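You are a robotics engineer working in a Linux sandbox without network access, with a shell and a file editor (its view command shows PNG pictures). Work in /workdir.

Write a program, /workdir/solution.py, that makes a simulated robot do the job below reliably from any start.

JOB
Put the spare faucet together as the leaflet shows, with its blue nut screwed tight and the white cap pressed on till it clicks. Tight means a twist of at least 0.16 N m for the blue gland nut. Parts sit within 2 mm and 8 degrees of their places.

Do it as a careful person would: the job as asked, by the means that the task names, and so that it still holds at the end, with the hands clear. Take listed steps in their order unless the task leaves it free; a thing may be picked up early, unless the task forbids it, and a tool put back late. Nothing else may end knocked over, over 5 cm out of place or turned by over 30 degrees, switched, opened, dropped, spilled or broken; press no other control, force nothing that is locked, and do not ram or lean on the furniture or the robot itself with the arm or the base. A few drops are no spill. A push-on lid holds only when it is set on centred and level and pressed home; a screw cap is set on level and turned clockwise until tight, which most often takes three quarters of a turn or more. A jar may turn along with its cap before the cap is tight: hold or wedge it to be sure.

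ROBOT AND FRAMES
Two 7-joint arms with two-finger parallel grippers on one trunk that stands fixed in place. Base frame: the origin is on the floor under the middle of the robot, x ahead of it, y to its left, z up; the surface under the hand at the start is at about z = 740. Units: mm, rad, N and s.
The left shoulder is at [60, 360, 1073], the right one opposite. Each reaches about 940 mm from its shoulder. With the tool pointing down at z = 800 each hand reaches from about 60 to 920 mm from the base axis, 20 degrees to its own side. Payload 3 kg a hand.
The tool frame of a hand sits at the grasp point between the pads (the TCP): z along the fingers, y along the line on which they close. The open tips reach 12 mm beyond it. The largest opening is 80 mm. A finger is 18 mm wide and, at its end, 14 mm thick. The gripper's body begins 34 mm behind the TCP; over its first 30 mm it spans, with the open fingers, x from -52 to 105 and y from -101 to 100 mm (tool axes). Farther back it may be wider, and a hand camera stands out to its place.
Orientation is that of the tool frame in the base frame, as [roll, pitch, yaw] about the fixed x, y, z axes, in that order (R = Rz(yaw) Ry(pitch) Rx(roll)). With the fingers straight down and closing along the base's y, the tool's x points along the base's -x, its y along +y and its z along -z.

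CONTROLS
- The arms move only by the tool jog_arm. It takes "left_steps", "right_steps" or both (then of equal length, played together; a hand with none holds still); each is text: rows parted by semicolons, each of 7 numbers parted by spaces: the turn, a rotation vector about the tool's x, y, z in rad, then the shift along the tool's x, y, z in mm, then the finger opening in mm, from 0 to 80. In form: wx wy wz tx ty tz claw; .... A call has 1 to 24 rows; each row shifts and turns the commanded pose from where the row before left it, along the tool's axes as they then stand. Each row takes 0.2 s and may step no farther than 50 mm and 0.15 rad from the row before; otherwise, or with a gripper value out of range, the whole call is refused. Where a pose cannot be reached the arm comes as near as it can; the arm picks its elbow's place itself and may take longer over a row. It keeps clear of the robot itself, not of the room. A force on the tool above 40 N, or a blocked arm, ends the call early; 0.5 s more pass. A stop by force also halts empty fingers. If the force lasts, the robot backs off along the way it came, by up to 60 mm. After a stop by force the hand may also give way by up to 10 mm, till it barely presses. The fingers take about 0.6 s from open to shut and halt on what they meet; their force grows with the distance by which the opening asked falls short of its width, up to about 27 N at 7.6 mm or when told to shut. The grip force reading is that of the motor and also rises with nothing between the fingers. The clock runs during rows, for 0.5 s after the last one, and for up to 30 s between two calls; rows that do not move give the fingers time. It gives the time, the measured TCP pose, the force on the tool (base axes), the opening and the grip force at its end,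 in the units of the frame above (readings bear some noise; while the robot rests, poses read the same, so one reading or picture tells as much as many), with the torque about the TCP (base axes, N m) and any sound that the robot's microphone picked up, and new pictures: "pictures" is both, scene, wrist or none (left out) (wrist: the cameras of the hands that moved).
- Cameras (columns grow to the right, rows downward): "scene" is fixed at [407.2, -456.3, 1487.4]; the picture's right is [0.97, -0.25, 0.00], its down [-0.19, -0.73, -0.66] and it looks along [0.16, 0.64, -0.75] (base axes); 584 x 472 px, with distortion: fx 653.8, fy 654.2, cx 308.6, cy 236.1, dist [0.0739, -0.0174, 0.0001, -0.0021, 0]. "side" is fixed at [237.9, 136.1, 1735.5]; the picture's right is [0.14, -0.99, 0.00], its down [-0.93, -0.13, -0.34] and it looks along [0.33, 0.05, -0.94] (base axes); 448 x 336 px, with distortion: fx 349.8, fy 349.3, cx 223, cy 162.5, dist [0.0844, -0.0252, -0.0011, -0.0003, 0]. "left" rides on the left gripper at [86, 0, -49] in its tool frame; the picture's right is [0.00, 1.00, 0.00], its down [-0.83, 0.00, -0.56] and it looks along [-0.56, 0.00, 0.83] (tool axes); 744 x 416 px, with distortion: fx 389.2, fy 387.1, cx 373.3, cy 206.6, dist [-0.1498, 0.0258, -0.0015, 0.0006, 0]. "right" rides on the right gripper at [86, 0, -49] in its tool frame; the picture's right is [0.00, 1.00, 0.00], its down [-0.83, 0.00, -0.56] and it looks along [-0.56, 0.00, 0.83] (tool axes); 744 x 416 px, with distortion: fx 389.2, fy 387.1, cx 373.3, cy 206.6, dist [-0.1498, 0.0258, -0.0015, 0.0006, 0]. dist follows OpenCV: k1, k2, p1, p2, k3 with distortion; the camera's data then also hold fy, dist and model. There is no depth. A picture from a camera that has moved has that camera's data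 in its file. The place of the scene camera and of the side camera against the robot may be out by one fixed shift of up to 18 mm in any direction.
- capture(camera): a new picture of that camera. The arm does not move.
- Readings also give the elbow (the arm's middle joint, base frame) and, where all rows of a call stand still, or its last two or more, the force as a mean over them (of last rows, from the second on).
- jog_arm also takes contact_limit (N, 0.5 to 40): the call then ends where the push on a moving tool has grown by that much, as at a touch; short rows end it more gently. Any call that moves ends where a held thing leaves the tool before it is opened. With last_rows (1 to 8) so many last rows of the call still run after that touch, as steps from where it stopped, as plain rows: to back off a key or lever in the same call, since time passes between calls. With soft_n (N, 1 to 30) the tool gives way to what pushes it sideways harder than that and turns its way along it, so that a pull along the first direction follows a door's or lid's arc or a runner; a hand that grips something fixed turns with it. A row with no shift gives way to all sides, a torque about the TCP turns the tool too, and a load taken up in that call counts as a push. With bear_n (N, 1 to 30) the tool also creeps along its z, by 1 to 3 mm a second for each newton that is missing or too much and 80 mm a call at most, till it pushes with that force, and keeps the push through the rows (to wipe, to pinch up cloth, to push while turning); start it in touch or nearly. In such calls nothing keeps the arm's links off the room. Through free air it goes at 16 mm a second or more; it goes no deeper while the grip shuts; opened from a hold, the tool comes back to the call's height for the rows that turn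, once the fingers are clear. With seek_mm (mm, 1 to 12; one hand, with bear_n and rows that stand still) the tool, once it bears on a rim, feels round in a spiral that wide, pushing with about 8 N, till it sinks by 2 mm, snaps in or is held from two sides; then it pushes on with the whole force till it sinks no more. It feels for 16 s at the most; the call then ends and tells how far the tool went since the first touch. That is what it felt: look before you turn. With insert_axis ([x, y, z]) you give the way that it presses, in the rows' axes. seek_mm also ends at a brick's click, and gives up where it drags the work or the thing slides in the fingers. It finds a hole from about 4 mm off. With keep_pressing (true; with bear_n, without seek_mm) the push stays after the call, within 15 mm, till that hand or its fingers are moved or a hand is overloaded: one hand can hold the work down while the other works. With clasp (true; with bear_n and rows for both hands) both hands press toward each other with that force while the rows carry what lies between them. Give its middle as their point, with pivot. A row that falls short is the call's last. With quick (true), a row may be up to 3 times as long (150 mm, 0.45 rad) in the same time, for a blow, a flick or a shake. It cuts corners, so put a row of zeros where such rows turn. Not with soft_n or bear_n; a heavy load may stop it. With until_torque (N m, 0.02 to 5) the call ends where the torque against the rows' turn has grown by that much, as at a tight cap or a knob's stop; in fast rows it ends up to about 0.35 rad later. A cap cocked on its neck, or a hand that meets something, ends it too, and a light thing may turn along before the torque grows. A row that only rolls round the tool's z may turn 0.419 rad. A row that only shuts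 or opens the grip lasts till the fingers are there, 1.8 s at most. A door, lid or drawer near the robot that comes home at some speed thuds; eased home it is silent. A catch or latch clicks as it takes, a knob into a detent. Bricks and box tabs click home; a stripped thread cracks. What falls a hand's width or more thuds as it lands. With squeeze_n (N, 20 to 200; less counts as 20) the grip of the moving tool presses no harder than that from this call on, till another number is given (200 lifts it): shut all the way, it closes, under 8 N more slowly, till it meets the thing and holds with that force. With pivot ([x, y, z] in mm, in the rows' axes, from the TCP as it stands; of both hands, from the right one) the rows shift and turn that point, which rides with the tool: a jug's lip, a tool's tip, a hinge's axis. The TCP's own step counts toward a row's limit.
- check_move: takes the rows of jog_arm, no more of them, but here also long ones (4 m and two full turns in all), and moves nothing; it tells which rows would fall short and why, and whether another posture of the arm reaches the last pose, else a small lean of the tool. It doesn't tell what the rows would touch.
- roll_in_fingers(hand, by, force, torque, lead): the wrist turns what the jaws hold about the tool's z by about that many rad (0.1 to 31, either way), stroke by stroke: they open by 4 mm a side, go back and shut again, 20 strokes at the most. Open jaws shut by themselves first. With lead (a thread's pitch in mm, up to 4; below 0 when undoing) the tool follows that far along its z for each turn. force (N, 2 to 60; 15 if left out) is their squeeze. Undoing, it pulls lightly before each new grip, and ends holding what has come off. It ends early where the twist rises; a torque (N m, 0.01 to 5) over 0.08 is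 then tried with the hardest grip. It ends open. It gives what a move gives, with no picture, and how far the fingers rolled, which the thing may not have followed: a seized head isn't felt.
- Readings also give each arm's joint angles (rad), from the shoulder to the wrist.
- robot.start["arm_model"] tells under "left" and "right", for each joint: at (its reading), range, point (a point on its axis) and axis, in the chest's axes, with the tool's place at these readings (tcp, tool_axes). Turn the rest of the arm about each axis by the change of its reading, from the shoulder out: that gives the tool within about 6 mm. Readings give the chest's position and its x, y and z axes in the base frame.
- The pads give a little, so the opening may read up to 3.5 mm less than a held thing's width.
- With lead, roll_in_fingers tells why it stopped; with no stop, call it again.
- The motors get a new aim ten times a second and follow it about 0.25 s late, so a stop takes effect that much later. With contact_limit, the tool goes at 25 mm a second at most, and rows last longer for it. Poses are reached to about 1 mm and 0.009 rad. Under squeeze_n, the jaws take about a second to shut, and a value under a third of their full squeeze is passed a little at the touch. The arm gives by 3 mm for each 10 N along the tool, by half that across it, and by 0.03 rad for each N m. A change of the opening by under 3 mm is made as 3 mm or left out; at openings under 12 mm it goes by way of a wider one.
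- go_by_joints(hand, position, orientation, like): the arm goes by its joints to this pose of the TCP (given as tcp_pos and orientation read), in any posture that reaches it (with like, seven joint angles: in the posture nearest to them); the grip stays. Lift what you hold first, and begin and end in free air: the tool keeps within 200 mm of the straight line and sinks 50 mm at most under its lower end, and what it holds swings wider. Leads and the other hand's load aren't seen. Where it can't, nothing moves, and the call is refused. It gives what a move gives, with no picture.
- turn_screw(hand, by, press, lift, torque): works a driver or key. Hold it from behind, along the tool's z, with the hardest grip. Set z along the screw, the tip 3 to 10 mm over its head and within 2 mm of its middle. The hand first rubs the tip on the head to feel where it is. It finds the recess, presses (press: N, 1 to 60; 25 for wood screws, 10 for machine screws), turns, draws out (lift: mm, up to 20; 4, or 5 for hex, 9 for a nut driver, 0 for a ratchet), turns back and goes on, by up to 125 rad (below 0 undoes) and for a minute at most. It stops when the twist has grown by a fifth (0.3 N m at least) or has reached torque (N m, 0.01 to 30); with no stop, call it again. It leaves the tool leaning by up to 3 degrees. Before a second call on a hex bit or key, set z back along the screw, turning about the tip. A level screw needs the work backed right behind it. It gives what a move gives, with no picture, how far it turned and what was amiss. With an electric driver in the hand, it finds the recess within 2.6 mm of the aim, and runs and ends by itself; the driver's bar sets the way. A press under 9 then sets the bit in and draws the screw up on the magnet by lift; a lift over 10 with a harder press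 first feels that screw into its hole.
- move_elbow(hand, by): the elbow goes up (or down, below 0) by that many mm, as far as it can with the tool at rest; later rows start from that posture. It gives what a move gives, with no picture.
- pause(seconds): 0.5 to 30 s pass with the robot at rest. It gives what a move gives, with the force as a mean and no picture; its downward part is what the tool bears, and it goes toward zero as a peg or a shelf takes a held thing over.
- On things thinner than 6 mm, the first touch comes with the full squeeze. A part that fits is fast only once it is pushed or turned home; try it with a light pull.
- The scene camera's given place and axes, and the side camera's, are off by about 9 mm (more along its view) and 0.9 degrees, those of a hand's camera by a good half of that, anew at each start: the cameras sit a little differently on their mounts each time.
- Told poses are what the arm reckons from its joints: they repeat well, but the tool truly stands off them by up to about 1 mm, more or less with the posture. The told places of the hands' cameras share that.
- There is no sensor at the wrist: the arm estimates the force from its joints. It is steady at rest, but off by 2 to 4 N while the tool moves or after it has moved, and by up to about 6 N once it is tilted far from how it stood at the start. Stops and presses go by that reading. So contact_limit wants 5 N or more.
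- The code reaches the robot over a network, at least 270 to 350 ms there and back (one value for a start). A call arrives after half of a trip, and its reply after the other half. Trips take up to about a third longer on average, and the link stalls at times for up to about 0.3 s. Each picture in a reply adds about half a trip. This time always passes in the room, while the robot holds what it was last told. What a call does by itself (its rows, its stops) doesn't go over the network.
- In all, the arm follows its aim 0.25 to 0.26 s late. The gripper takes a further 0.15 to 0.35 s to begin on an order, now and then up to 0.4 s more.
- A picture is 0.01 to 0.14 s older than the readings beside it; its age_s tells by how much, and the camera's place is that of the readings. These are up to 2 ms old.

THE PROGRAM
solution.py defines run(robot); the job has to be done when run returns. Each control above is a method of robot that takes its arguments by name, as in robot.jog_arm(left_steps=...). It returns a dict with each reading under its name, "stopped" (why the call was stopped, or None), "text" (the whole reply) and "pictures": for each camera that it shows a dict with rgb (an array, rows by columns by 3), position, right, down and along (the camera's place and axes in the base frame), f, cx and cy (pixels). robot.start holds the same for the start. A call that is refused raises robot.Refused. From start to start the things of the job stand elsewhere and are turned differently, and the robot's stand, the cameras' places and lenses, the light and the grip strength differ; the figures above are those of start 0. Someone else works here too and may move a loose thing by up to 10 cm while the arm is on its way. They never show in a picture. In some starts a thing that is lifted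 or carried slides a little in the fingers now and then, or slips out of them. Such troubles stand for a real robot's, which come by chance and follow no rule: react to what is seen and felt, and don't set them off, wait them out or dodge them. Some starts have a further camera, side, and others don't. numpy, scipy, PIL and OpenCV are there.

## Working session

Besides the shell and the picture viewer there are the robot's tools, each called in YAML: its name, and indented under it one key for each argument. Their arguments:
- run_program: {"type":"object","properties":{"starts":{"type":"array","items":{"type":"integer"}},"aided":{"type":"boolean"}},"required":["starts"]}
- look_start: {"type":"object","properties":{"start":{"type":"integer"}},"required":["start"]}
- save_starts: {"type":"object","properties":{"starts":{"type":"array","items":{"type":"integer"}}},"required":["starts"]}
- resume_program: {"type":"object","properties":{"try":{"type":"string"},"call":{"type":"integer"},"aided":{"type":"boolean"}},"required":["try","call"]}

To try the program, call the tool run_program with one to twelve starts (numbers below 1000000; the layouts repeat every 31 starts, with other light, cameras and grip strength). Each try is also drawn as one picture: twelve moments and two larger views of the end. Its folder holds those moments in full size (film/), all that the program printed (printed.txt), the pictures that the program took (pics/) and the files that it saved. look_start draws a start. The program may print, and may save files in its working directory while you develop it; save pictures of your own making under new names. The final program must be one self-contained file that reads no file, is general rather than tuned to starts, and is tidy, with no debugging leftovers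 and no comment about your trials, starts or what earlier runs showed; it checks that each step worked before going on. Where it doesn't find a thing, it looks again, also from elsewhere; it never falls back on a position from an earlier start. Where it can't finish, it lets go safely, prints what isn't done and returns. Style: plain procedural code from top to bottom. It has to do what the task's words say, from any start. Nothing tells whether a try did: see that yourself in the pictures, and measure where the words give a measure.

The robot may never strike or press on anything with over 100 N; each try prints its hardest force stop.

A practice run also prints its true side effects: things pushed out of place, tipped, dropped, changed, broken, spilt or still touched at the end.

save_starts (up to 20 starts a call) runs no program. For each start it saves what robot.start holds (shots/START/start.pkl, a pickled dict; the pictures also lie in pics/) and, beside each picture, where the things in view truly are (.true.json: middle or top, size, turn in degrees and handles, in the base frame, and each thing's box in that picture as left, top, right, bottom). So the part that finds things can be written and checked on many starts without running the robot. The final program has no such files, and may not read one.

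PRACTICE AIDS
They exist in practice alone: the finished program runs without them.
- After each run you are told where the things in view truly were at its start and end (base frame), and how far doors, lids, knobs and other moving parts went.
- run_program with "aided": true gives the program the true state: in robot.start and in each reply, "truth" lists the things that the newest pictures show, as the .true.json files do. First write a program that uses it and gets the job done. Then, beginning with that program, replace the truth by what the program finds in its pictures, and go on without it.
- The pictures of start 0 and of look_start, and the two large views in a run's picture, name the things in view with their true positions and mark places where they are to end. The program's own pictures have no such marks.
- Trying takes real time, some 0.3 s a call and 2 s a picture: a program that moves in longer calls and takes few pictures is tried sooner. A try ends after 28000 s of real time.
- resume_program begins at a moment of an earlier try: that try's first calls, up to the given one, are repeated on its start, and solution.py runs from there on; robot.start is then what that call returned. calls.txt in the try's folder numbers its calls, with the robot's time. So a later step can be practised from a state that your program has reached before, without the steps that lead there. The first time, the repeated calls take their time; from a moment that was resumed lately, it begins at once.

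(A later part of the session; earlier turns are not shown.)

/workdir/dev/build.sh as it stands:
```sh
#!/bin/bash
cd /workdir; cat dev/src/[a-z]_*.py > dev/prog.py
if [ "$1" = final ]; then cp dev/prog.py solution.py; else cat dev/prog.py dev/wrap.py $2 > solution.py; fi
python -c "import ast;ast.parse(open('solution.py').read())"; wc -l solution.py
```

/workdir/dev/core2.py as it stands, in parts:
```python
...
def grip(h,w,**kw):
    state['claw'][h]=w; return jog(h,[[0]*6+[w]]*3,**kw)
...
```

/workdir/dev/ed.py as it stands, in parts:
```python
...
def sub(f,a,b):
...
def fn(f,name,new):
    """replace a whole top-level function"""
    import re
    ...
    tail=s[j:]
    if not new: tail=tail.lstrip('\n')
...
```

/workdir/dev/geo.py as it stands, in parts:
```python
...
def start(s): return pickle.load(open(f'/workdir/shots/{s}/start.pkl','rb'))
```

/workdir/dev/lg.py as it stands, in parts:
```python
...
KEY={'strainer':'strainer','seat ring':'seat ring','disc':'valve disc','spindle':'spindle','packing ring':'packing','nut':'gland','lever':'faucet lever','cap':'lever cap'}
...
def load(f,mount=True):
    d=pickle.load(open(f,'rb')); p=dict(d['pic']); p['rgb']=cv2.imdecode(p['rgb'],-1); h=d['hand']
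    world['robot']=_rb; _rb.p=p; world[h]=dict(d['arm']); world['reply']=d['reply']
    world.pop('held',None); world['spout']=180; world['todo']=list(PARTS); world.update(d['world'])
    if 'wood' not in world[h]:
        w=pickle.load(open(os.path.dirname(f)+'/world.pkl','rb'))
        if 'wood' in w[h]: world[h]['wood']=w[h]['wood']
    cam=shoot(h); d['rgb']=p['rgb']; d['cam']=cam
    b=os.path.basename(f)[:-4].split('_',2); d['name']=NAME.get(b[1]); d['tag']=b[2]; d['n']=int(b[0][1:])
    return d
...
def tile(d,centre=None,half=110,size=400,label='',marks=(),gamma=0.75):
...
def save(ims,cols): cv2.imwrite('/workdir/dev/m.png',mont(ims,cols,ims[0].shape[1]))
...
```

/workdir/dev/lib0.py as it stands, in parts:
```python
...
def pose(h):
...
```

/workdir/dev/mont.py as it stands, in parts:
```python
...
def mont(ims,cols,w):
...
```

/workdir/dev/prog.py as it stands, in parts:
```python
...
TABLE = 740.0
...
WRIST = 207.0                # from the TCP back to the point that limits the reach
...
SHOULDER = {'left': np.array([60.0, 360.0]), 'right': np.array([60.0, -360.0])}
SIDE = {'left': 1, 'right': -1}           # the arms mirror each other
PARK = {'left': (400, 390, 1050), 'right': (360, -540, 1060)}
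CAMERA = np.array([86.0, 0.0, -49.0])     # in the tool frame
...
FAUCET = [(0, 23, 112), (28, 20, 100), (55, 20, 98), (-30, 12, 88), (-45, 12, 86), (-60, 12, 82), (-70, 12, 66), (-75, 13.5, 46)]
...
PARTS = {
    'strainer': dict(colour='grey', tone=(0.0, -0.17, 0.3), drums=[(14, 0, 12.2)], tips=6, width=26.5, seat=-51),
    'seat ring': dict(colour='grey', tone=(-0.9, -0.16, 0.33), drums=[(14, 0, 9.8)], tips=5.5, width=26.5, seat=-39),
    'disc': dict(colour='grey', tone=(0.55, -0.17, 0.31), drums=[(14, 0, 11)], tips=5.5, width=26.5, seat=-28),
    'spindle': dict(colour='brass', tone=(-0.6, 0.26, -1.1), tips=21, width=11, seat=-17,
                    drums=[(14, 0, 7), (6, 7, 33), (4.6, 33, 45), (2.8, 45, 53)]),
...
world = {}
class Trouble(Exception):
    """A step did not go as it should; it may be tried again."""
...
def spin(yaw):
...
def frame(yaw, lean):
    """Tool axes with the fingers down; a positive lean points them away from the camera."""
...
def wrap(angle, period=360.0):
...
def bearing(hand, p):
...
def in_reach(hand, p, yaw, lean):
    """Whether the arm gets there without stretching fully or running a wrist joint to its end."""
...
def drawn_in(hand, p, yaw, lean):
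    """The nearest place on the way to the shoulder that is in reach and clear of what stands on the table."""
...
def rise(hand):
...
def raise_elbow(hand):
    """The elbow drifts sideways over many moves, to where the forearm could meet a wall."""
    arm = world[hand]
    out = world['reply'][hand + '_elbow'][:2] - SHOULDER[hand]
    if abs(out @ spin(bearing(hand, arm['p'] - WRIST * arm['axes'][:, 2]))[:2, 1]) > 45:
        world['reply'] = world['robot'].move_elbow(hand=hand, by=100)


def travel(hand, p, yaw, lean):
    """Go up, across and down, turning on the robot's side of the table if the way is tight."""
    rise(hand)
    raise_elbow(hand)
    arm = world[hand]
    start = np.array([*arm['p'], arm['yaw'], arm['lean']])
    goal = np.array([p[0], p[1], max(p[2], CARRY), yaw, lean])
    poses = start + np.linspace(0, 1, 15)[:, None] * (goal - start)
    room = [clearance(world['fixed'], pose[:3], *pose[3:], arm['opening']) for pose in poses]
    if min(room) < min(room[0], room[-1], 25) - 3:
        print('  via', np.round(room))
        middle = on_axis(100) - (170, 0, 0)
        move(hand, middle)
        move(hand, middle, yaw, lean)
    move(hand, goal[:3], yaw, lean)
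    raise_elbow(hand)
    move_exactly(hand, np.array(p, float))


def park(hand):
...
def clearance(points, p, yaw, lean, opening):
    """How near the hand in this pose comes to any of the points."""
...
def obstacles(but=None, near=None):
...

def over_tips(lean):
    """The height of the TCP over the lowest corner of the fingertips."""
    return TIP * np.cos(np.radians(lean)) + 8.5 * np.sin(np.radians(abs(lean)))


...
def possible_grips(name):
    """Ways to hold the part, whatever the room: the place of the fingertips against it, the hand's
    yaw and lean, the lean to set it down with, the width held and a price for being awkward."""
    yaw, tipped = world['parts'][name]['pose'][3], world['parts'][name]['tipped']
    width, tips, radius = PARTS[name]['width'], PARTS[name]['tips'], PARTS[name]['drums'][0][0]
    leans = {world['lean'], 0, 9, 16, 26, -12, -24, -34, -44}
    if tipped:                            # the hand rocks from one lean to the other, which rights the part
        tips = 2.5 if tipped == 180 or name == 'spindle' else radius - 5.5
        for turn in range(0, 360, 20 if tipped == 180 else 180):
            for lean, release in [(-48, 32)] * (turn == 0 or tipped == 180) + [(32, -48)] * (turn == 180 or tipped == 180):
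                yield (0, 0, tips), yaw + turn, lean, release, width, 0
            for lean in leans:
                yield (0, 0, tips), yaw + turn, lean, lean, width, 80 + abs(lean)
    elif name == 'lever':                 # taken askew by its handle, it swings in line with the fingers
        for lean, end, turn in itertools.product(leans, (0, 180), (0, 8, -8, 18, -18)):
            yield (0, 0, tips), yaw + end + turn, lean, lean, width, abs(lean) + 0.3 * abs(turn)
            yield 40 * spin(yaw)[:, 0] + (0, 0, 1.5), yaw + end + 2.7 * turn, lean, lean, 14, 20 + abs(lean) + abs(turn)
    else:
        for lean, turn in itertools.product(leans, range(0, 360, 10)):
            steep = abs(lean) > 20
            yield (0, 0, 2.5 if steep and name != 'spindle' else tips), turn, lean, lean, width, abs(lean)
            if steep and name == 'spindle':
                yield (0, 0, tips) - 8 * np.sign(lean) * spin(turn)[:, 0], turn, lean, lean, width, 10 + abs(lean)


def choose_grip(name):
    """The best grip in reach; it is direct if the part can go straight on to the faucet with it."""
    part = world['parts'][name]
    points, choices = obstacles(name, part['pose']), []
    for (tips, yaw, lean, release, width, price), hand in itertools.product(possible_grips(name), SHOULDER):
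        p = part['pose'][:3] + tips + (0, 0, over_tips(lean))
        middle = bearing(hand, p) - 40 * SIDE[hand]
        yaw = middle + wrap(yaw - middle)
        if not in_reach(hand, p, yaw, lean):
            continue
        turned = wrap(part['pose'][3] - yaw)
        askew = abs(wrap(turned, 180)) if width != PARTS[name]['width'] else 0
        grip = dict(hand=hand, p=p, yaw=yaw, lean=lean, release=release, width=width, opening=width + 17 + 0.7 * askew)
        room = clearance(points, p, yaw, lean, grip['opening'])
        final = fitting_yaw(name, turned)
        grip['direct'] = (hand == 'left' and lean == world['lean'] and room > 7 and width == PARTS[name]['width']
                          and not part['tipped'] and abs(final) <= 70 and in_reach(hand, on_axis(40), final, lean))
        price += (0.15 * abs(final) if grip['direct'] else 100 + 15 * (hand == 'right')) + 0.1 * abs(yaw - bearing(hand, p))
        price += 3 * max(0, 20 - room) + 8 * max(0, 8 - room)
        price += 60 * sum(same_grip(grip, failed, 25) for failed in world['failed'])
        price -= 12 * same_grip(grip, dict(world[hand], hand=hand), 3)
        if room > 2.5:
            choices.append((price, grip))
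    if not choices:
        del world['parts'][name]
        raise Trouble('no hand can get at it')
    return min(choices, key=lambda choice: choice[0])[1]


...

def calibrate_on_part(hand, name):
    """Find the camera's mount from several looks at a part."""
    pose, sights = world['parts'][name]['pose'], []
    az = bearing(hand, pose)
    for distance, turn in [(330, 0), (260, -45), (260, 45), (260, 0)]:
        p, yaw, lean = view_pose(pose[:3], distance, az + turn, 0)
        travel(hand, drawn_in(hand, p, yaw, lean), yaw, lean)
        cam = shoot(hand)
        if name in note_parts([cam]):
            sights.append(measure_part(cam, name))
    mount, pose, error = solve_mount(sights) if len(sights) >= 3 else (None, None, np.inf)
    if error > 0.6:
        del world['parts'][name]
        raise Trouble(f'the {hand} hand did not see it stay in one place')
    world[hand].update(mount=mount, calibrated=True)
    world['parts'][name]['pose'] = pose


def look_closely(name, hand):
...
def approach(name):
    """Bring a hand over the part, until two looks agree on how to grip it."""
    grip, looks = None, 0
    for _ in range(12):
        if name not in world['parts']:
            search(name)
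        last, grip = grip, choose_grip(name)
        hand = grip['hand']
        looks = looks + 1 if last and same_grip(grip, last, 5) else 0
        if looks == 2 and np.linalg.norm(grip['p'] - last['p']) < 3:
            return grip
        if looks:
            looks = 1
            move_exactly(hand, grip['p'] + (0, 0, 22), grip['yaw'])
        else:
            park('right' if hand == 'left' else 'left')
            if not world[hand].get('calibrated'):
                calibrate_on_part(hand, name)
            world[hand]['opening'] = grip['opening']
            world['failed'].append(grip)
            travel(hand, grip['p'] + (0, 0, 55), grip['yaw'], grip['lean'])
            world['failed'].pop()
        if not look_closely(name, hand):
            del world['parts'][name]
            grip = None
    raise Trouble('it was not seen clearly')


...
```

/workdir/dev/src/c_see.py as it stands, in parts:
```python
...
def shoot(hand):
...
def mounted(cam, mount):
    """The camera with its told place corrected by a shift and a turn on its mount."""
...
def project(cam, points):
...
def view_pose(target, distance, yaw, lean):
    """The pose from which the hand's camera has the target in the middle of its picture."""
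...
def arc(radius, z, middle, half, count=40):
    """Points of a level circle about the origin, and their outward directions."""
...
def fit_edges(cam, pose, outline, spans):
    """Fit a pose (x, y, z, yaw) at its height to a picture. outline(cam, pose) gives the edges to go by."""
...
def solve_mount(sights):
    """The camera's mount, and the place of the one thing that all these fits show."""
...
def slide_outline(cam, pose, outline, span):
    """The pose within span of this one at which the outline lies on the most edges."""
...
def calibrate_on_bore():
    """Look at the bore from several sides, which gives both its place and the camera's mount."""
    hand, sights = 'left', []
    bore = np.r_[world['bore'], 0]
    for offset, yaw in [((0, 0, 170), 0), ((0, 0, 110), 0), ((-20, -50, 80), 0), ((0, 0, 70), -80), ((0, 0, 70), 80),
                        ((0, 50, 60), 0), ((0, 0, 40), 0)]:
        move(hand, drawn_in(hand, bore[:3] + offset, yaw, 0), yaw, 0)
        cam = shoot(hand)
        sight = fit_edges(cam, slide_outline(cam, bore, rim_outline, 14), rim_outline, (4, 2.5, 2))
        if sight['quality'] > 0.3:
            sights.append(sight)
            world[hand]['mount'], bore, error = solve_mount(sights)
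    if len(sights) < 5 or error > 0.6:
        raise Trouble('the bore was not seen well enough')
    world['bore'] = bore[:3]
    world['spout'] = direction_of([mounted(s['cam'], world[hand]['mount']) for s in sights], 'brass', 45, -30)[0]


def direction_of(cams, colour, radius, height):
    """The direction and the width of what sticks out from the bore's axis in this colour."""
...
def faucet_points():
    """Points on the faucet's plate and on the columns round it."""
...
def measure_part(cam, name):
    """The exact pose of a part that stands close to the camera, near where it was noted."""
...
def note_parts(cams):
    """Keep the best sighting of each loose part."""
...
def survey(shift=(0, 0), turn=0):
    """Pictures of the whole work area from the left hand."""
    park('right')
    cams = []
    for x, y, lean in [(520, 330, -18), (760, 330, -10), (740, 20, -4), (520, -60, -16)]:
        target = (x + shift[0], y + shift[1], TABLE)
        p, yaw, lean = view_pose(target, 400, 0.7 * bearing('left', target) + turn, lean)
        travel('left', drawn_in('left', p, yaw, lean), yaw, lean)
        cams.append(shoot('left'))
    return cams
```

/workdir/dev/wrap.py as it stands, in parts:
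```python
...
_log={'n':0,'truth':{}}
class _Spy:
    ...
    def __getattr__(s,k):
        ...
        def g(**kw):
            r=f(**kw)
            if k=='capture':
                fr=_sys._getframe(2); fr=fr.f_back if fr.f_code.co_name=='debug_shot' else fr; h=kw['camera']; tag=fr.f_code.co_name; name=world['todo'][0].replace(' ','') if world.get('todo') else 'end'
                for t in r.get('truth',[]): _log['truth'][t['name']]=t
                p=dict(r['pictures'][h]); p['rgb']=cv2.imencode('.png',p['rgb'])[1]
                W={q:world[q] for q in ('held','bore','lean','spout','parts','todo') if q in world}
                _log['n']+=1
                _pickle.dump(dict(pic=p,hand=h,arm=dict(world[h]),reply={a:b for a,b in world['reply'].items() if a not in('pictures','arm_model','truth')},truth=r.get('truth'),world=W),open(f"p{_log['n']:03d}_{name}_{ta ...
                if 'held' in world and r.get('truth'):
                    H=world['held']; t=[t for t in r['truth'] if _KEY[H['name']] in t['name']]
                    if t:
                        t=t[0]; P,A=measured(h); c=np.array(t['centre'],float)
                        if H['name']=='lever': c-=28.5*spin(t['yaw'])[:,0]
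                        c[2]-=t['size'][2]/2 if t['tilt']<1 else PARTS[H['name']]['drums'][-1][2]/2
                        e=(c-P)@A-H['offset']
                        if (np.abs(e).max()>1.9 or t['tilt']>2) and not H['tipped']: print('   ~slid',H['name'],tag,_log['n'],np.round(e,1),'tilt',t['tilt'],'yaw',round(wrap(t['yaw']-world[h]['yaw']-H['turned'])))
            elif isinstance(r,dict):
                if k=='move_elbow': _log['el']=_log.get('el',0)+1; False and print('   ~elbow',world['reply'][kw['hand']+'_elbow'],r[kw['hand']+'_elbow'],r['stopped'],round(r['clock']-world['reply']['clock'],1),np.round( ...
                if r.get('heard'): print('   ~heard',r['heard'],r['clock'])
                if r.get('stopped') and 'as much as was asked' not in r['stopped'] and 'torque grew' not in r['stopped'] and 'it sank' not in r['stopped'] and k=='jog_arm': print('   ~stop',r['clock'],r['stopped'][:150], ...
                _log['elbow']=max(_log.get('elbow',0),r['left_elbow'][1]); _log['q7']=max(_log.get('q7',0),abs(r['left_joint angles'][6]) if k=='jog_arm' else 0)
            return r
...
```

View /workdir/dev/m.png

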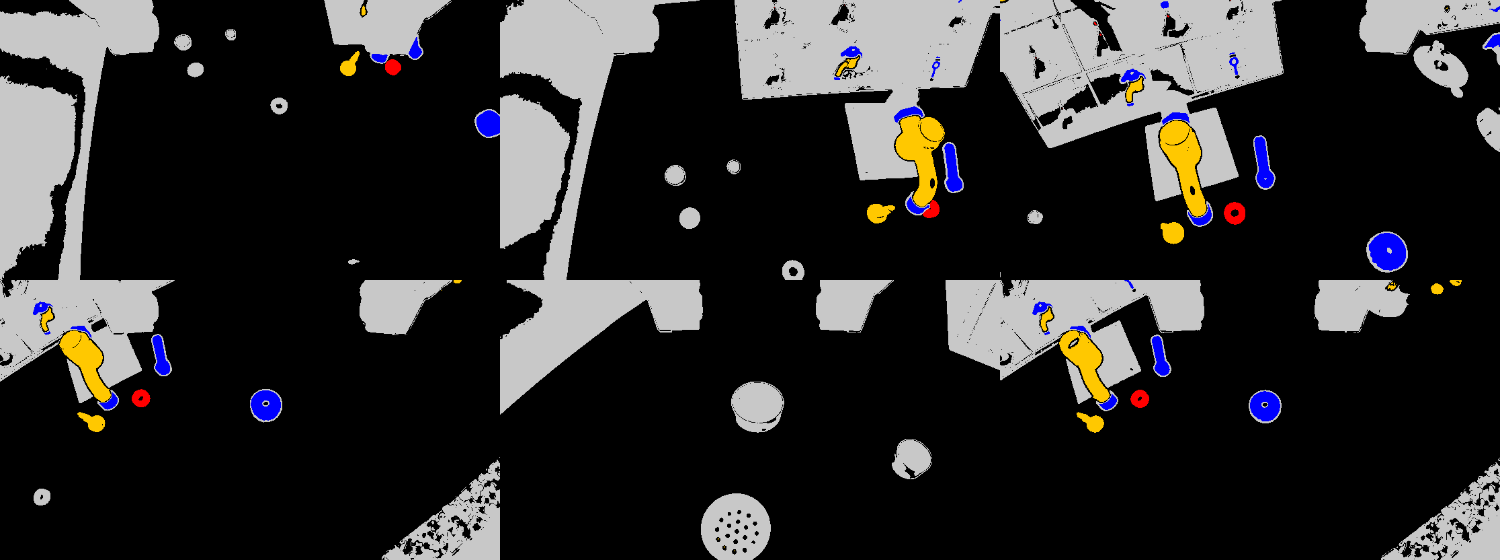

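View /workdir/runs/026_start161/film.png

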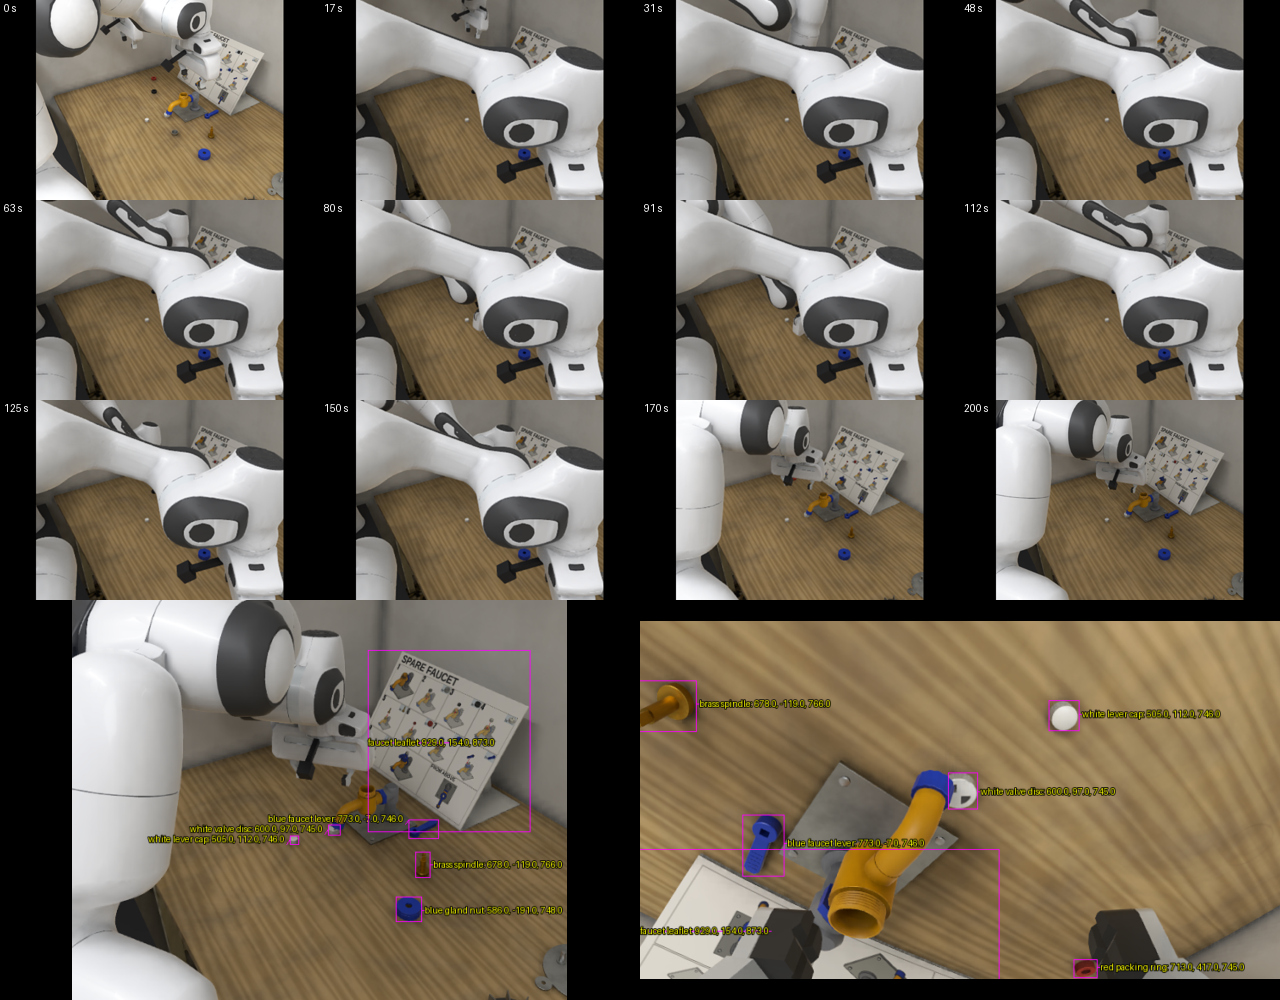

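```bash
cd /workdir; cat > /tmp/t.py <<'EOF'
import sys; sys.path.insert(0,'dev')
from lg import *
for f in sorted(glob.glob('runs/026_start161/p*.pkl')):
    d=pickle.load(open(f,'rb')); r=d['reply']
    print(os.path.basename(f)[:-4][:30], r['clock'], r['left_tcp_pos'], r['left_elbow'], r['left_joint angles'], r['left_contact_force'])
w=pickle.load(open('runs/026_start161/world.pkl','rb')); F=w['fixed']; t=F[(F[:,2]>TABLE+300)&(F[:,0]<800)]; print(t[:,1].min() if len(t) else None)
s=pickle.load(open('shots/6/start.pkl','rb')); print(s['left_tcp_pos'],s['left_elbow'],s['left_joint angles'])
for k in range(31):
    s=pickle.load(open(f'shots/{k}/start.pkl','rb')); print(k,s['left_tcp_pos'],s['left_elbow'],end=' | ')
EOF
python /tmp/t.py
```

```text
p001_strainer_survey 13.9 [474.9, 332.2, 1051.1] [82.9, 356.9, 1399.0] [0.035, -0.185, 0.028, 2.288, 0.012, 1.351, 0.01] [-1.1, -0.1, -0.8]
p002_strainer_survey 20.9 [671.3, 332.6, 1041.2] [239.0, 354.0, 1346.1] [0.028, 0.325, 0.019, 1.679, -0.003, 1.318, 0.016] [-1.7, 0.5, -1.1]
p003_strainer_survey 28.4 [627.5, 57.7, 1030.9] [235.0, 287.0, 1339.0] [0.307, 0.368, 0.206, 1.667, -0.066, 1.185, 0.202] [-0.8, 0.4, -0.5]
p004_strainer_survey 32.1 [471.3, -32.0, 1049.1] [188.9, 269.9, 1358.9] [0.438, 0.255, 0.333, 1.768, -0.009, 1.4, 0.258] [-1.7, 0.3, -1.1]
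p005_strainer_prepare 36.2 [617.3, 98.5, 1010.4] [211.1, 304.2, 1356.9] [0.255, 0.264, 0.197, 1.887, -0.058, 0.998, 0.04] [-1.1, 0.3, 0.1]
p006_strainer_calibrate_on_bor 38.9 [670.8, 68.7, 1014.7] [254.9, 281.0, 1322.9] [0.328, 0.445, 0.138, 1.602, -0.063, 1.101, 0.48] [-0.4, 0.0, -0.5]
p007_strainer_calibrate_on_bor 40.9 [674.7, 69.0, 954.6] [272.0, 276.1, 1306.9] [0.33, 0.52, 0.131, 1.646, -0.075, 0.984, 0.482] [-0.3, -0.1, -0.2]
p008_strainer_calibrate_on_bor 43.0 [656.0, 19.6, 924.5] [277.9, 254.8, 1293.0] [0.4, 0.579, 0.141, 1.632, -0.094, 0.939, 0.571] [-0.6, 0.7, -0.4]
p009_strainer_calibrate_on_bor 48.1 [675.3, 68.8, 914.7] [297.0, 297.9, 1289.0] [0.138, 0.604, 0.36, 1.66, -0.257, 0.927, -0.803] [0.2, -0.3, -0.8]
p010_strainer_calibrate_on_bor 57.5 [670.7, 70.5, 914.6] [266.8, 244.9, 1297.9] [0.546, 0.557, -0.122, 1.696, 0.089, 0.89, 1.778] [-0.1, 0.0, 0.2]
p011_strainer_calibrate_on_bor 62.6 [670.1, 120.5, 905.0] [274.9, 289.0, 1308.0] [0.283, 0.513, 0.099, 1.794, -0.065, 0.833, 0.414] [0.1, -0.2, 0.3]
p012_strainer_calibrate_on_bor 64.5 [669.7, 70.5, 884.1] [288.9, 267.1, 1286.8] [0.351, 0.604, 0.106, 1.705, -0.082, 0.836, 0.492] [-1.6, 0.3, -0.4]
p013_strainer_look_closely 77.5 [560.3, -27.2, 813.2] [290.9, 249.1, 1275.9] [0.346, 0.654, 0.325, 1.88, -0.325, 0.656, -0.529] [-1.3, 0.8, -0.4]
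p014_strainer_look_closely 83.1 [560.4, -26.4, 780.7] [301.9, 241.9, 1258.0] [0.363, 0.723, 0.298, 1.862, -0.349, 0.607, -0.515] [-0.8, -0.2, -0.4]
p015_strainer_take 92.9 [560.2, -26.7, 758.2] [309.2, 237.0, 1245.1] [0.377, 0.771, 0.283, 1.843, -0.365, 0.576, -0.504] [-1.0, 1.1, -0.1]
p016_strainer_put_on 101.1 [668.9, 70.5, 875.0] [292.0, 266.0, 1283.0] [0.351, 0.618, 0.105, 1.707, -0.079, 0.824, 0.489] [-1.7, 0.0, -0.7]
p017_strainer_look_at_faucet 116.7 [725.3, 70.5, 920.9] [310.9, 263.9, 1259.0] [0.335, 0.709, 0.098, 1.417, -0.072, 1.021, 0.447] [-0.9, 0.0, 0.1]
p018_seatring_look_closely 125.4 [646.1, 299.2, 812.8] [289.8, 344.8, 1303.9] [0.047, 0.529, 0.054, 2.066, -0.047, 0.548, -0.044] [-0.4, 0.0, -0.3]
p019_seatring_look_closely 128.8 [648.0, 299.3, 780.3] [307.0, 342.9, 1285.9] [0.051, 0.607, 0.049, 2.04, -0.052, 0.494, -0.04] [-0.8, 0.6, -0.6]
p020_seatring_take 139.2 [648.0, 299.1, 757.9] [318.2, 342.1, 1271.9] [0.054, 0.66, 0.044, 2.023, -0.056, 0.457, -0.038] [0.0, 0.0, -0.7]
p021_seatring_put_on 145.4 [669.5, 70.5, 874.8] [291.9, 265.9, 1283.1] [0.347, 0.62, 0.11, 1.705, -0.091, 0.824, 0.496] [-0.3, 0.1, 0.3]
p022_seatring_look_at_faucet 154.2 [725.3, 70.2, 920.9] [310.9, 264.0, 1259.0] [0.332, 0.709, 0.105, 1.417, -0.082, 1.021, 0.45] [-0.8, 0.0, 0.7]
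p023_disc_calibrate_on_part 171.1 [400.6, 390.3, 1050.3] [-60.9, 370.1, 1375.9] [0.016, -0.635, -0.103, 2.723, -0.066, 1.052, 0.058] [-1.5, -0.1, 0.6]
p024_disc_calibrate_on_part 177.0 [400.7, 390.3, 1050.3] [-60.9, 370.1, 1375.9] [0.016, -0.635, -0.103, 2.723, -0.066, 1.052, 0.058] [-0.8, 0.1, 0.4]
p025_disc_calibrate_on_part 187.2 [400.6, 390.3, 1050.3] [-60.9, 370.1, 1375.9] [0.016, -0.635, -0.103, 2.723, -0.066, 1.052, 0.058] [-0.6, -0.4, 0.4]
p026_disc_calibrate_on_part 195.9 [400.6, 390.3, 1050.3] [-60.9, 370.1, 1375.9] [0.016, -0.635, -0.103, 2.723, -0.066, 1.052, 0.058] [0.2, 0.0, 0.3]
545.0
[493.7, 258.3, 1130.1] [27.1, 353.1, 1398.1] [0.094, -0.353, 0.122, 2.288, 0.045, 1.204, 0.192]
0 [513.5, 381.5, 1024.8] [70.9, 361.2, 1399.0] | 1 [476.6, 352.4, 1080.4] [10.9, 361.0, 1396.0] | 2 [442.4, 444.3, 1054.0] [-3.0, 339.0, 1392.9] | 3 [497.2, 367.4, 1081.5] [32.1, 361.9, 1398.1] | 4 [441.1, 320.7, 1031.0] [-7.1, 352.0, 1393.0] | 5 [490.0, 265.6, 1107.2] [25.9, 352.0, 1398.0] | 6 [493.7, 258.3, 1130.1] [27.1, 353.1, 1398.1] | 7 [420.2, 310.2, 1035.9] [-30.0, 362.2, 1387.1] | 8 [458.1, 428.3, 1028.9] [18.9, 347.0, 1397.1] | 9 [437.4, 320.8, 1082.4] [-29.0, 362.0, 1387.1] | 10 [469.5, 388.6, 1067.7] [9.1, 354.0, 1395.9] | 11 [520.0, 407.3, 1129.1] [46.2, 360.9, 1398.8] | 12 [571.6, 372.4, 1120.4] [97.0, 361.0, 1396.9] | 13 [510.2, 272.7, 1067.0] [56.0, 351.9, 1398.8] | 14 [548.2, 296.2, 1066.0] [90.8, 353.1, 1398.2] | 15 [481.5, 302.6, 1112.2] [11.0, 357.1, 1396.0] | 16 [433.7, 309.5, 1100.1] [-35.9, 360.9, 1385.1] | 17 [434.7, 511.6, 1027.0] [23.1, 340.9, 1397.0] | 18 [499.2, 309.8, 1101.4] [30.7, 355.8, 1398.0] | 19 [397.6, 367.9, 1045.5] [-63.1, 341.9, 1374.9] | 20 [394.5, 387.6, 1035.9] [-61.1, 340.2, 1375.9] | 21 [516.3, 275.0, 1068.5] [62.1, 351.8, 1399.0] | 22 [455.9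, 470.6, 1114.6] [-0.9, 346.1, 1393.8] | 23 [422.5, 423.7, 1086.7] [-41.0, 346.0, 1382.9] | 24 [477.3, 296.5, 1050.4] [25.9, 355.1, 1397.9] | 25 [416.9, 465.4, 1108.5] [-40.1, 334.1, 1383.1] | 26 [531.0, 296.4, 1099.7] [65.1, 350.9, 1398.9] | 27 [580.2, 339.0, 1024.8] [133.0, 356.8, 1391.0] | 28 [419.6, 378.0, 1073.1] [-48.0, 363.1, 1380.8] | 29 [421.9, 299.8, 1050.6] [-33.0, 360.9, 1386.1] | 30 [357.5, 327.9, 1118.7] [-121.1, 365.1, 1345.0] | 
```

```bash
cd /workdir; cat dev/t_plan.py; cat > /tmp/e.py <<'EOF'
import sys; sys.path.insert(0,'/workdir/dev')
from ed import *
sub(B,'''    """Go up, across and down, turning on the robot's side of the table if the way is tight."""
    rise(hand)
''','''    """Go up, across and down, turning on the robot's side of the table if the way is tight."""
    if p is not PARK[hand]:
        park('right' if hand == 'left' else 'left')
    rise(hand)
''')
sub(B,"    if abs(out @ spin(bearing(hand, arm['p'] - WRIST * arm['axes'][:, 2]))[:2, 1]) > 45:","    if not -50 < SIDE[hand] * out @ spin(bearing(hand, arm['p'] - WRIST * arm['axes'][:, 2]))[:2, 1] < 25:")
sub(A,"PARK = {'left': (400, 390, 1050),","PARK = {'left': (440, 350, 1080),")
sub(C,"    park('right')\n    cams = []","    cams = []")
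sub(D,"            park('right' if hand == 'left' else 'left')\n","")
sub(D,'''def over_tips(lean):''','''def hidden_share(name, p, yaw, lean):
    """How much of the part's rim the faucet hides from the camera of a hand in this pose."""
    radius, _, top = PARTS[name]['drums'][0]
    eye = p + frame(yaw, lean) @ CAMERA
    rim = arc(radius + 2, top, 0, 165, 12)[0] + world['parts'][name]['pose'][:3] - eye
    others = world['faucet'] - eye
    along = others @ rim.T / np.sum(rim ** 2, axis=1)
    aside = np.sum(others ** 2, axis=1)[:, None] - along ** 2 * np.sum(rim ** 2, axis=1)
    return np.mean(np.any((aside < 4 ** 2) & (along < 1), axis=0))


def over_tips(lean):''')
sub(D,"leans = {world['lean'], 0, 9, 16, 26, -12, -24, -34, -44}","leans = {world['lean'], 0, 9, 16, 24, 31, -12, -24, -34, -44}")
sub(D,"        price += 3 * max(0, 20 - room) + 8 * max(0, 8 - room)\n","        price += 3 * max(0, 20 - room) + 8 * max(0, 8 - room) + 250 * hidden_share(name, p + (0, 0, 40), yaw, lean)\n")
sub(D,"        if room > 2.5:\n            choices.append((price, grip))","        if room > 2.5:\n            grip['room'] = room; grip['hid'] = hidden_share(name, p + (0, 0, 40), yaw, lean)\n            choices.append((price, grip))")
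EOF
python /tmp/e.py; grep -n "faucet_points" dev/src/*
```

```text
import sys,time; sys.path.insert(0,'dev')
from lg import *
for f in sorted(glob.glob('runs/02*/p*disc_put_on*')+glob.glob('runs/02*/p*disc_lower*')):
    d=load(f); t=true(d,'disc'); print(f[5:17],round(wrap(disc_windows(d['cam'],world['bore']+(0,0,12))-t['yaw'],180),1),end='; ')
print()
L=pickle.load(open('dev/layouts.pkl','rb')); Bo=pickle.load(open('dev/bores.pkl','rb'))
for s in map(int,sys.argv[1:]):
    world.clear(); world.update(bore=np.array([*Bo[s],845.]),spout=180,parts={},lean=8. if s==24 else 0.,failed=[])
    for h in SHOULDER: world[h]=dict(p=np.zeros(3),yaw=0,lean=0)
    world['fixed']=faucet_points()
    for n,k in KEY.items():
        t=[t for m,t in L[s].items() if k in m][0]; c=np.array(t['centre'][:2],float)
        if n=='lever': c-=28.5*spin(t['yaw'])[:2,0]
        world['parts'][n]=dict(pose=np.r_[c,740,t['yaw']],tipped=0)
    o=[]; t0=time.time()
    for n in PARTS:
        try:
            g=choose_grip(n); room=clearance(obstacles(n),g['p'],g['yaw'],g['lean'],g['opening']); out=way_out(n,g)
            if not g['direct'] and (g['lean'] or room<12 or n=='lever') or out.any() or room<10: o.append(f"{n}:{g['hand'][0]} {g['yaw']:.0f} {g['lean']:.0f} w{g['width']} o{g['opening']:.0f} r{room:.0f}"+(f" out{np.round(out[:2])}" if out.any() else ''))
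        except Trouble as e: o.append(f'{n}: FAIL {e}')
        world['parts'].pop(n,0)
    print(s,round(time.time()-t0,1),*o,sep=' | ')
dev/src/c_see.py:224:def faucet_points():
dev/src/c_see.py:258:    world['fixed'] = np.vstack(points + [faucet_points()])
dev/src/c_see.py:327:    found, other, faucet = {}, not_wood(cam['tones']), project(cam, faucet_points())
```

```bash
cd /workdir; cat > /tmp/e.py <<'EOF'
import sys; sys.path.insert(0,'/workdir/dev')
from ed import *
sub(C,"np.vstack(points + [faucet_points()])","np.vstack(points + [world['faucet']])")
sub(C,"project(cam, faucet_points())","project(cam, world['faucet'])")
sub(C,"""    world['spout'] = direction_of([mounted(s['cam'], world[hand]['mount']) for s in sights], 'brass', 45, -30)[0]
""","""    world['spout'], width = direction_of([mounted(s['cam'], world[hand]['mount']) for s in sights], 'brass', 45, -30)
    print('spout', round(world['spout'], 1), round(width))
    if not 8 < width < 50:
        raise Trouble('the spout was not seen')
    world['faucet'] = faucet_points()
""")
fn(D,'calibrate_on_part','''
def calibrate_on_part(hand, name):
    """Find the camera's mount from several looks at a part."""
    pose, sights = world['parts'][name]['pose'], []
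    for distance, turn in [(330, 0), (260, -45), (260, 45), (260, 0), (330, -45), (330, 45), (260, -90), (260, 90)]:
        p, yaw, lean = view_pose(pose[:3], distance, bearing(hand, pose) + turn, 0)
        if len(sights) < 4 and not hidden_share(name, p, yaw, lean):
            travel(hand, drawn_in(hand, p, yaw, lean), yaw, lean)
            cam = shoot(hand)
            if name in note_parts([cam]):
                sights.append(measure_part(cam, name))
    mount, pose, error = solve_mount(sights) if len(sights) >= 3 else (None, None, np.inf)
    if error > 0.6:
        del world['parts'][name]
        raise Trouble(f'the {hand} hand did not see it stay in one place')
    world[hand].update(mount=mount, calibrated=True)
    world['parts'][name]['pose'] = pose
''')
s=open('/workdir/dev/t_plan.py').read()
s=s[:s.index('for f in sorted')]+s[s.index("L=pickle"):]
s=s.replace("world['fixed']=faucet_points()","world['fixed']=world['faucet']=faucet_points()").replace("or room<10:","or room<10 or g['hid']:").replace('r{room:.0f}"','r{room:.0f} h{g[\'hid\']:.1f}"')
open('/workdir/dev/t_plan.py','w').write(s)
sub('/workdir/dev/lg.py',"world.update(d['world'])","world.update(d['world'])\n    if 'bore' in world: world['faucet']=faucet_points()")
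sub('/workdir/dev/wrap.py',"_log['elbow']=max(_log.get('elbow',0),r['left_elbow'][1]);","_log['elbow']=max(_log.get('elbow',(0,0)),(round(r['left_elbow'][1]),r['clock']));")
EOF
python /tmp/e.py; dev/build.sh; python dev/t_plan.py $(seq 0 30)
```

```text
1172 solution.py
0 | 6.6 | lever:l -99 0 w14 o65 r6 h0.0
1 | 5.6 | lever:r 60 0 w22 o39 r22 h0.0
2 | 4.9 | spindle:l -60 24 w11 o28 r19 h0.0 | packing ring:l 60 31 w26.5 o44 r9 h0.0 | lever:r 119 9 w14 o65 r9 h0.0
3 | 5.2
4 | 5.5 | seat ring:l 40 31 w26.5 o44 r18 h0.0
5 | 4.6 | disc:l 30 0 w26.5 o44 r7 h0.0 | nut:r 170 -44 w43.7 o61 r17 h0.3 out[-21.  12.] | cap:l 40 9 w17 o34 r29 h0.0
6 | 5.2 | disc:r 100 -44 w26.5 o44 r3 h0.6 out[0. 6.] | lever:r 137 -12 w14 o65 r8 h0.0
7 | 3.4 | spindle:r 10 16 w11 o28 r60 h0.0
8 | 5.3
9 | 5.3 | spindle:l -30 9 w11 o28 r27 h0.0
10 | 5.3
11 | 7.3 | lever:r 75 0 w22 o39 r60 h0.0
12 | 6.2 | strainer:l -30 31 w26.5 o44 r21 h0.0 | spindle:l -40 9 w11 o28 r57 h0.0
13 | 6.2 | lever:l -45 16 w22 o39 r60 h0.0
14 | 4.5 | spindle:l -90 31 w11 o28 r15 h0.0
15 | 5.7
16 | 5.4 | packing ring:l 10 9 w26.5 o44 r19 h0.0 | lever:r 100 0 w22 o39 r19 h0.0
17 | 5.8 | disc:l 10 9 w26.5 o44 r29 h0.0 | lever:r 32 0 w22 o39 r60 h0.0
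18 | 5.7 | disc:l 40 9 w26.5 o44 r8 h0.0 | packing ring:l -20 31 w26.5 o44 r7 h0.2 out[-3.  5.] | lever:r 97 0 w22 o39 r60 h0.0
19 | 6.6
20 | 6.8
21 | 7.0 | lever:l -60 9 w22 o39 r43 h0.0
22 | 5.5
23 | 5.4 | strainer:l 0 9 w26.5 o44 r38 h0.0 | lever:r -16 0 w22 o39 r60 h0.0
24 | 6.7 | lever:r 0 0 w22 o39 r60 h0.0
25 | 5.3 | lever:l 68 0 w22 o39 r8 h0.0 | cap:l -40 31 w17 o34 r9 h0.0
26 | 6.5 | packing ring:l -30 31 w26.5 o44 r18 h0.0 | lever:r 64 0 w22 o39 r60 h0.0
27 | 6.1 | strainer:l -140 0 w26.5 o44 r7 h0.3 | spindle:l -90 31 w11 o28 r6 h0.0 out[3. 5.] | packing ring:l 20 0 w26.5 o44 r9 h0.0
28 | 6.5 | packing ring:l 70 0 w26.5 o44 r10 h0.0 | nut:l 20 0 w43.7 o61 r7 h0.0
29 | 6.6 | seat ring:l -40 31 w26.5 o44 r7 h0.0 out[3. 5.] | spindle:l 50 24 w11 o28 r20 h0.0
30 | 6.3 | spindle:l -20 24 w11 o28 r21 h0.0 | lever:r 89 9 w22 o39 r38 h0.0
```

```bash
cd /workdir; cat > /tmp/t.py <<'EOF'
import sys,time; sys.path.insert(0,'dev')
from lg import *
L=pickle.load(open('dev/layouts.pkl','rb')); Bo=pickle.load(open('dev/bores.pkl','rb'))
s=6; name='disc'
world.clear(); world.update(bore=np.array([*Bo[s],845.]),spout=180,parts={},lean=0.,failed=[])
world['fixed']=world['faucet']=faucet_points()
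for n,k in list(KEY.items())[2:]:
    t=[t for m,t in L[s].items() if k in m][0]; c=np.array(t['centre'][:2],float)
    if n=='lever': c-=28.5*spin(t['yaw'])[:2,0]
    world['parts'][n]=dict(pose=np.r_[c,740,t['yaw']],tipped=0)
P=world['parts'][name]['pose']; print(P,Bo[s]); pts=obstacles(name,P)
yaws=range(-180,180,15)
print('   ',*[f'{y:5d}' for y in yaws])
for lean in (31,24,16,0,-24,-34,-44,-50):
    o=[]
    for y in yaws:
        p=P[:3]+(0,0,2.5+over_tips(lean)); r=clearance(pts,p,y,lean,43.5)
        ok=''.join(h[0] for h in SHOULDER if any(in_reach(h,p,y+k,lean) for k in(-360,0,360)))
        o.append(f'{ok:>2s}{r:3.0f}' if r>0.5 else '    .')
    print(f'{lean:3d}',*o)
EOF
python /tmp/t.py; python dev/lg.py 026_start161 3 1 3 4 23 24 25
```

```text
[600.  97. 740. -95.] (670, 70)
     -180  -165  -150  -135  -120  -105   -90   -75   -60   -45   -30   -15     0    15    30    45    60    75    90   105   120   135   150   165
 31     .     .     .     .     .     .     .     .     .     .     .     .     .     .     .     .     .     .     .     .     .     .     .     .
 24     .     .     .     .     .     .     .     .     .     .     .     .     .     .     .     .     .     .     .     .     .     .     .     .
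 16     .     .     .     .     .     .     .     .     .     .     .     .     .     .     .     .     .     .     .     .     .     .     .     .
  0     .     .     .     .     .     .     .     .     .     .     .     .     .     .     .     .     .     .     .     .     .     .     .     .
-24     .     .     .     .     .     .     .     .     .     .     .     .     .     .     .     .     .     .  r  2  r  2     .     .     .     .
-34     .     .     .     .     .     .     .     .     .     .     .     .     .     .     .     .     .     . lr  1  r  2     .     .     .     .
-44     .     .     .     .     .     .     .     .     .     .     .     .     .     .     .     .     .     .  l  2  r  2     .     .     .     .
-50     .     .     .     .     .     .     .     .     .     .     .     .     .     .     .     .     .     .  l  2  r  2     .     .     .     .
```

View /workdir/dev/m.png

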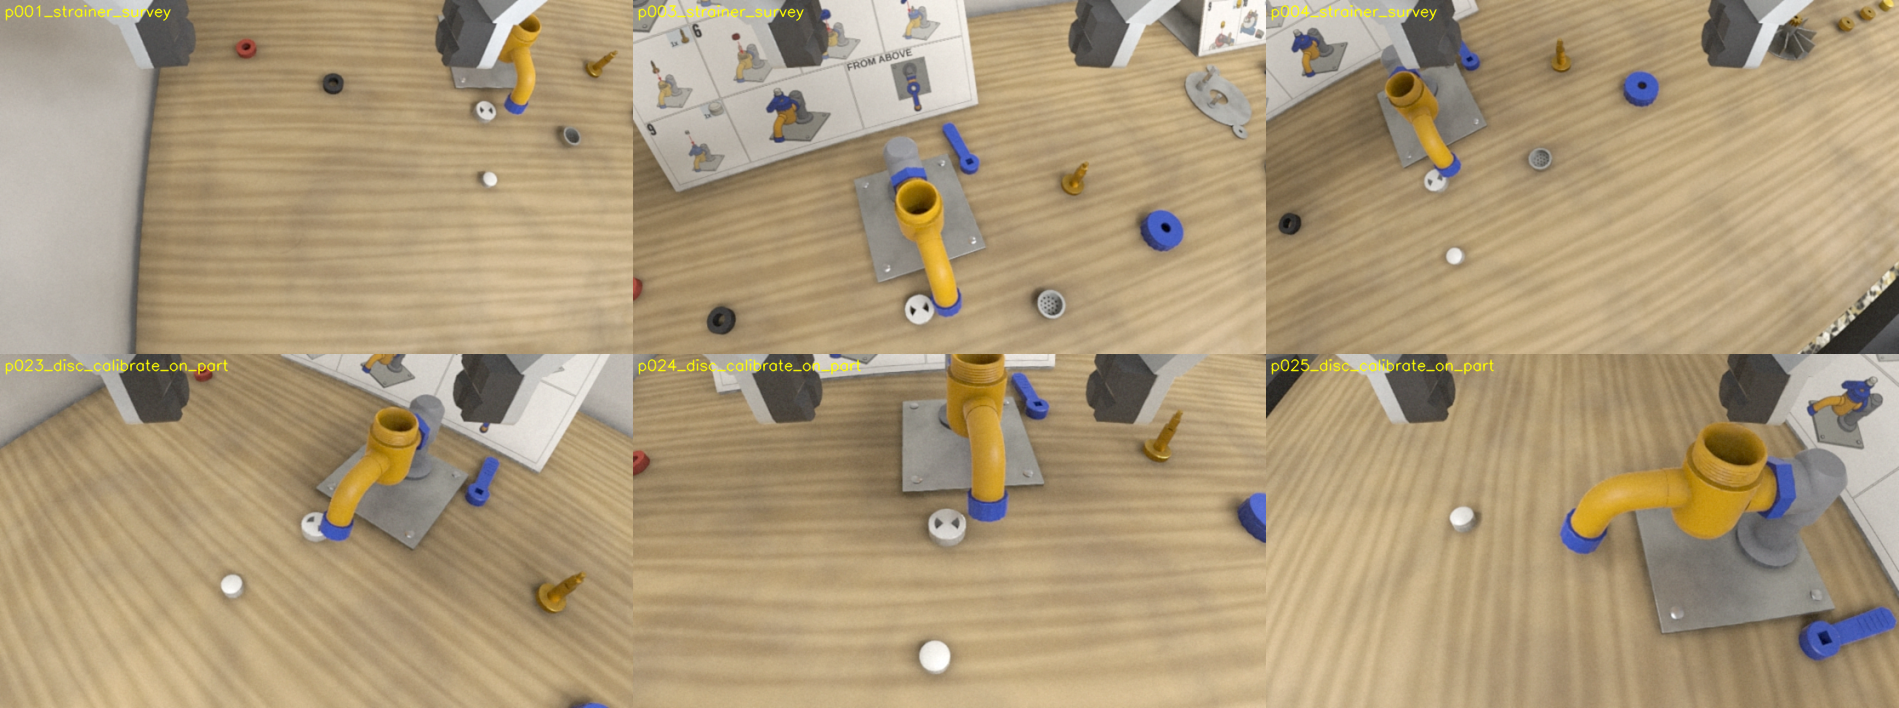

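```bash
cd /workdir; cat > /tmp/t.py <<'EOF'
import sys; sys.path.insert(0,'dev')
from lg import *
ims=[]
for f in ['026_start161/p025','026_start161/p024','026_start161/p013','026_start182/p013']:
    d=load(glob.glob(f'runs/{f}*')[0]); cam=d['cam']; b=np.array([670,70,740.])
    if d['hand']=='right':  # align on the bore
        s=fit_edges(cam,slide_outline(cam,np.array([670,70,845,0.]),rim_outline,10),rim_outline,(4,2.5,2)); print(s['pose'],s['quality'])
        if s['quality']>0.3: b=s['pose'][:3]-(0,0,105)
    marks=[]
    for z,c in ((20,(0,0,255)),(30,(0,255,0)),(46,(255,255,0))): marks.append((project(cam,arc(13.5,z,0,180,24)[0]+b+(-75,0,0)),c))
    marks.append((project(cam,np.array([[x,y,6] for x in(-30,100) for y in np.linspace(-60,60,13)])+b),(255,0,255)))
    marks.append((project(cam,np.array([[x,0,z] for x,r,z in FAUCET])+b),(255,255,255)))
    ims.append(tile(d,centre=project(cam,b+(-50,0,45)),half=130,size=640,marks=marks))
save(ims,2)
EOF
python /tmp/t.py
```

```text
[676.61149701  72.99614231 845.           0.        ] 0.4625
[674.45839068  67.53855329 845.           0.        ] 0.4
```

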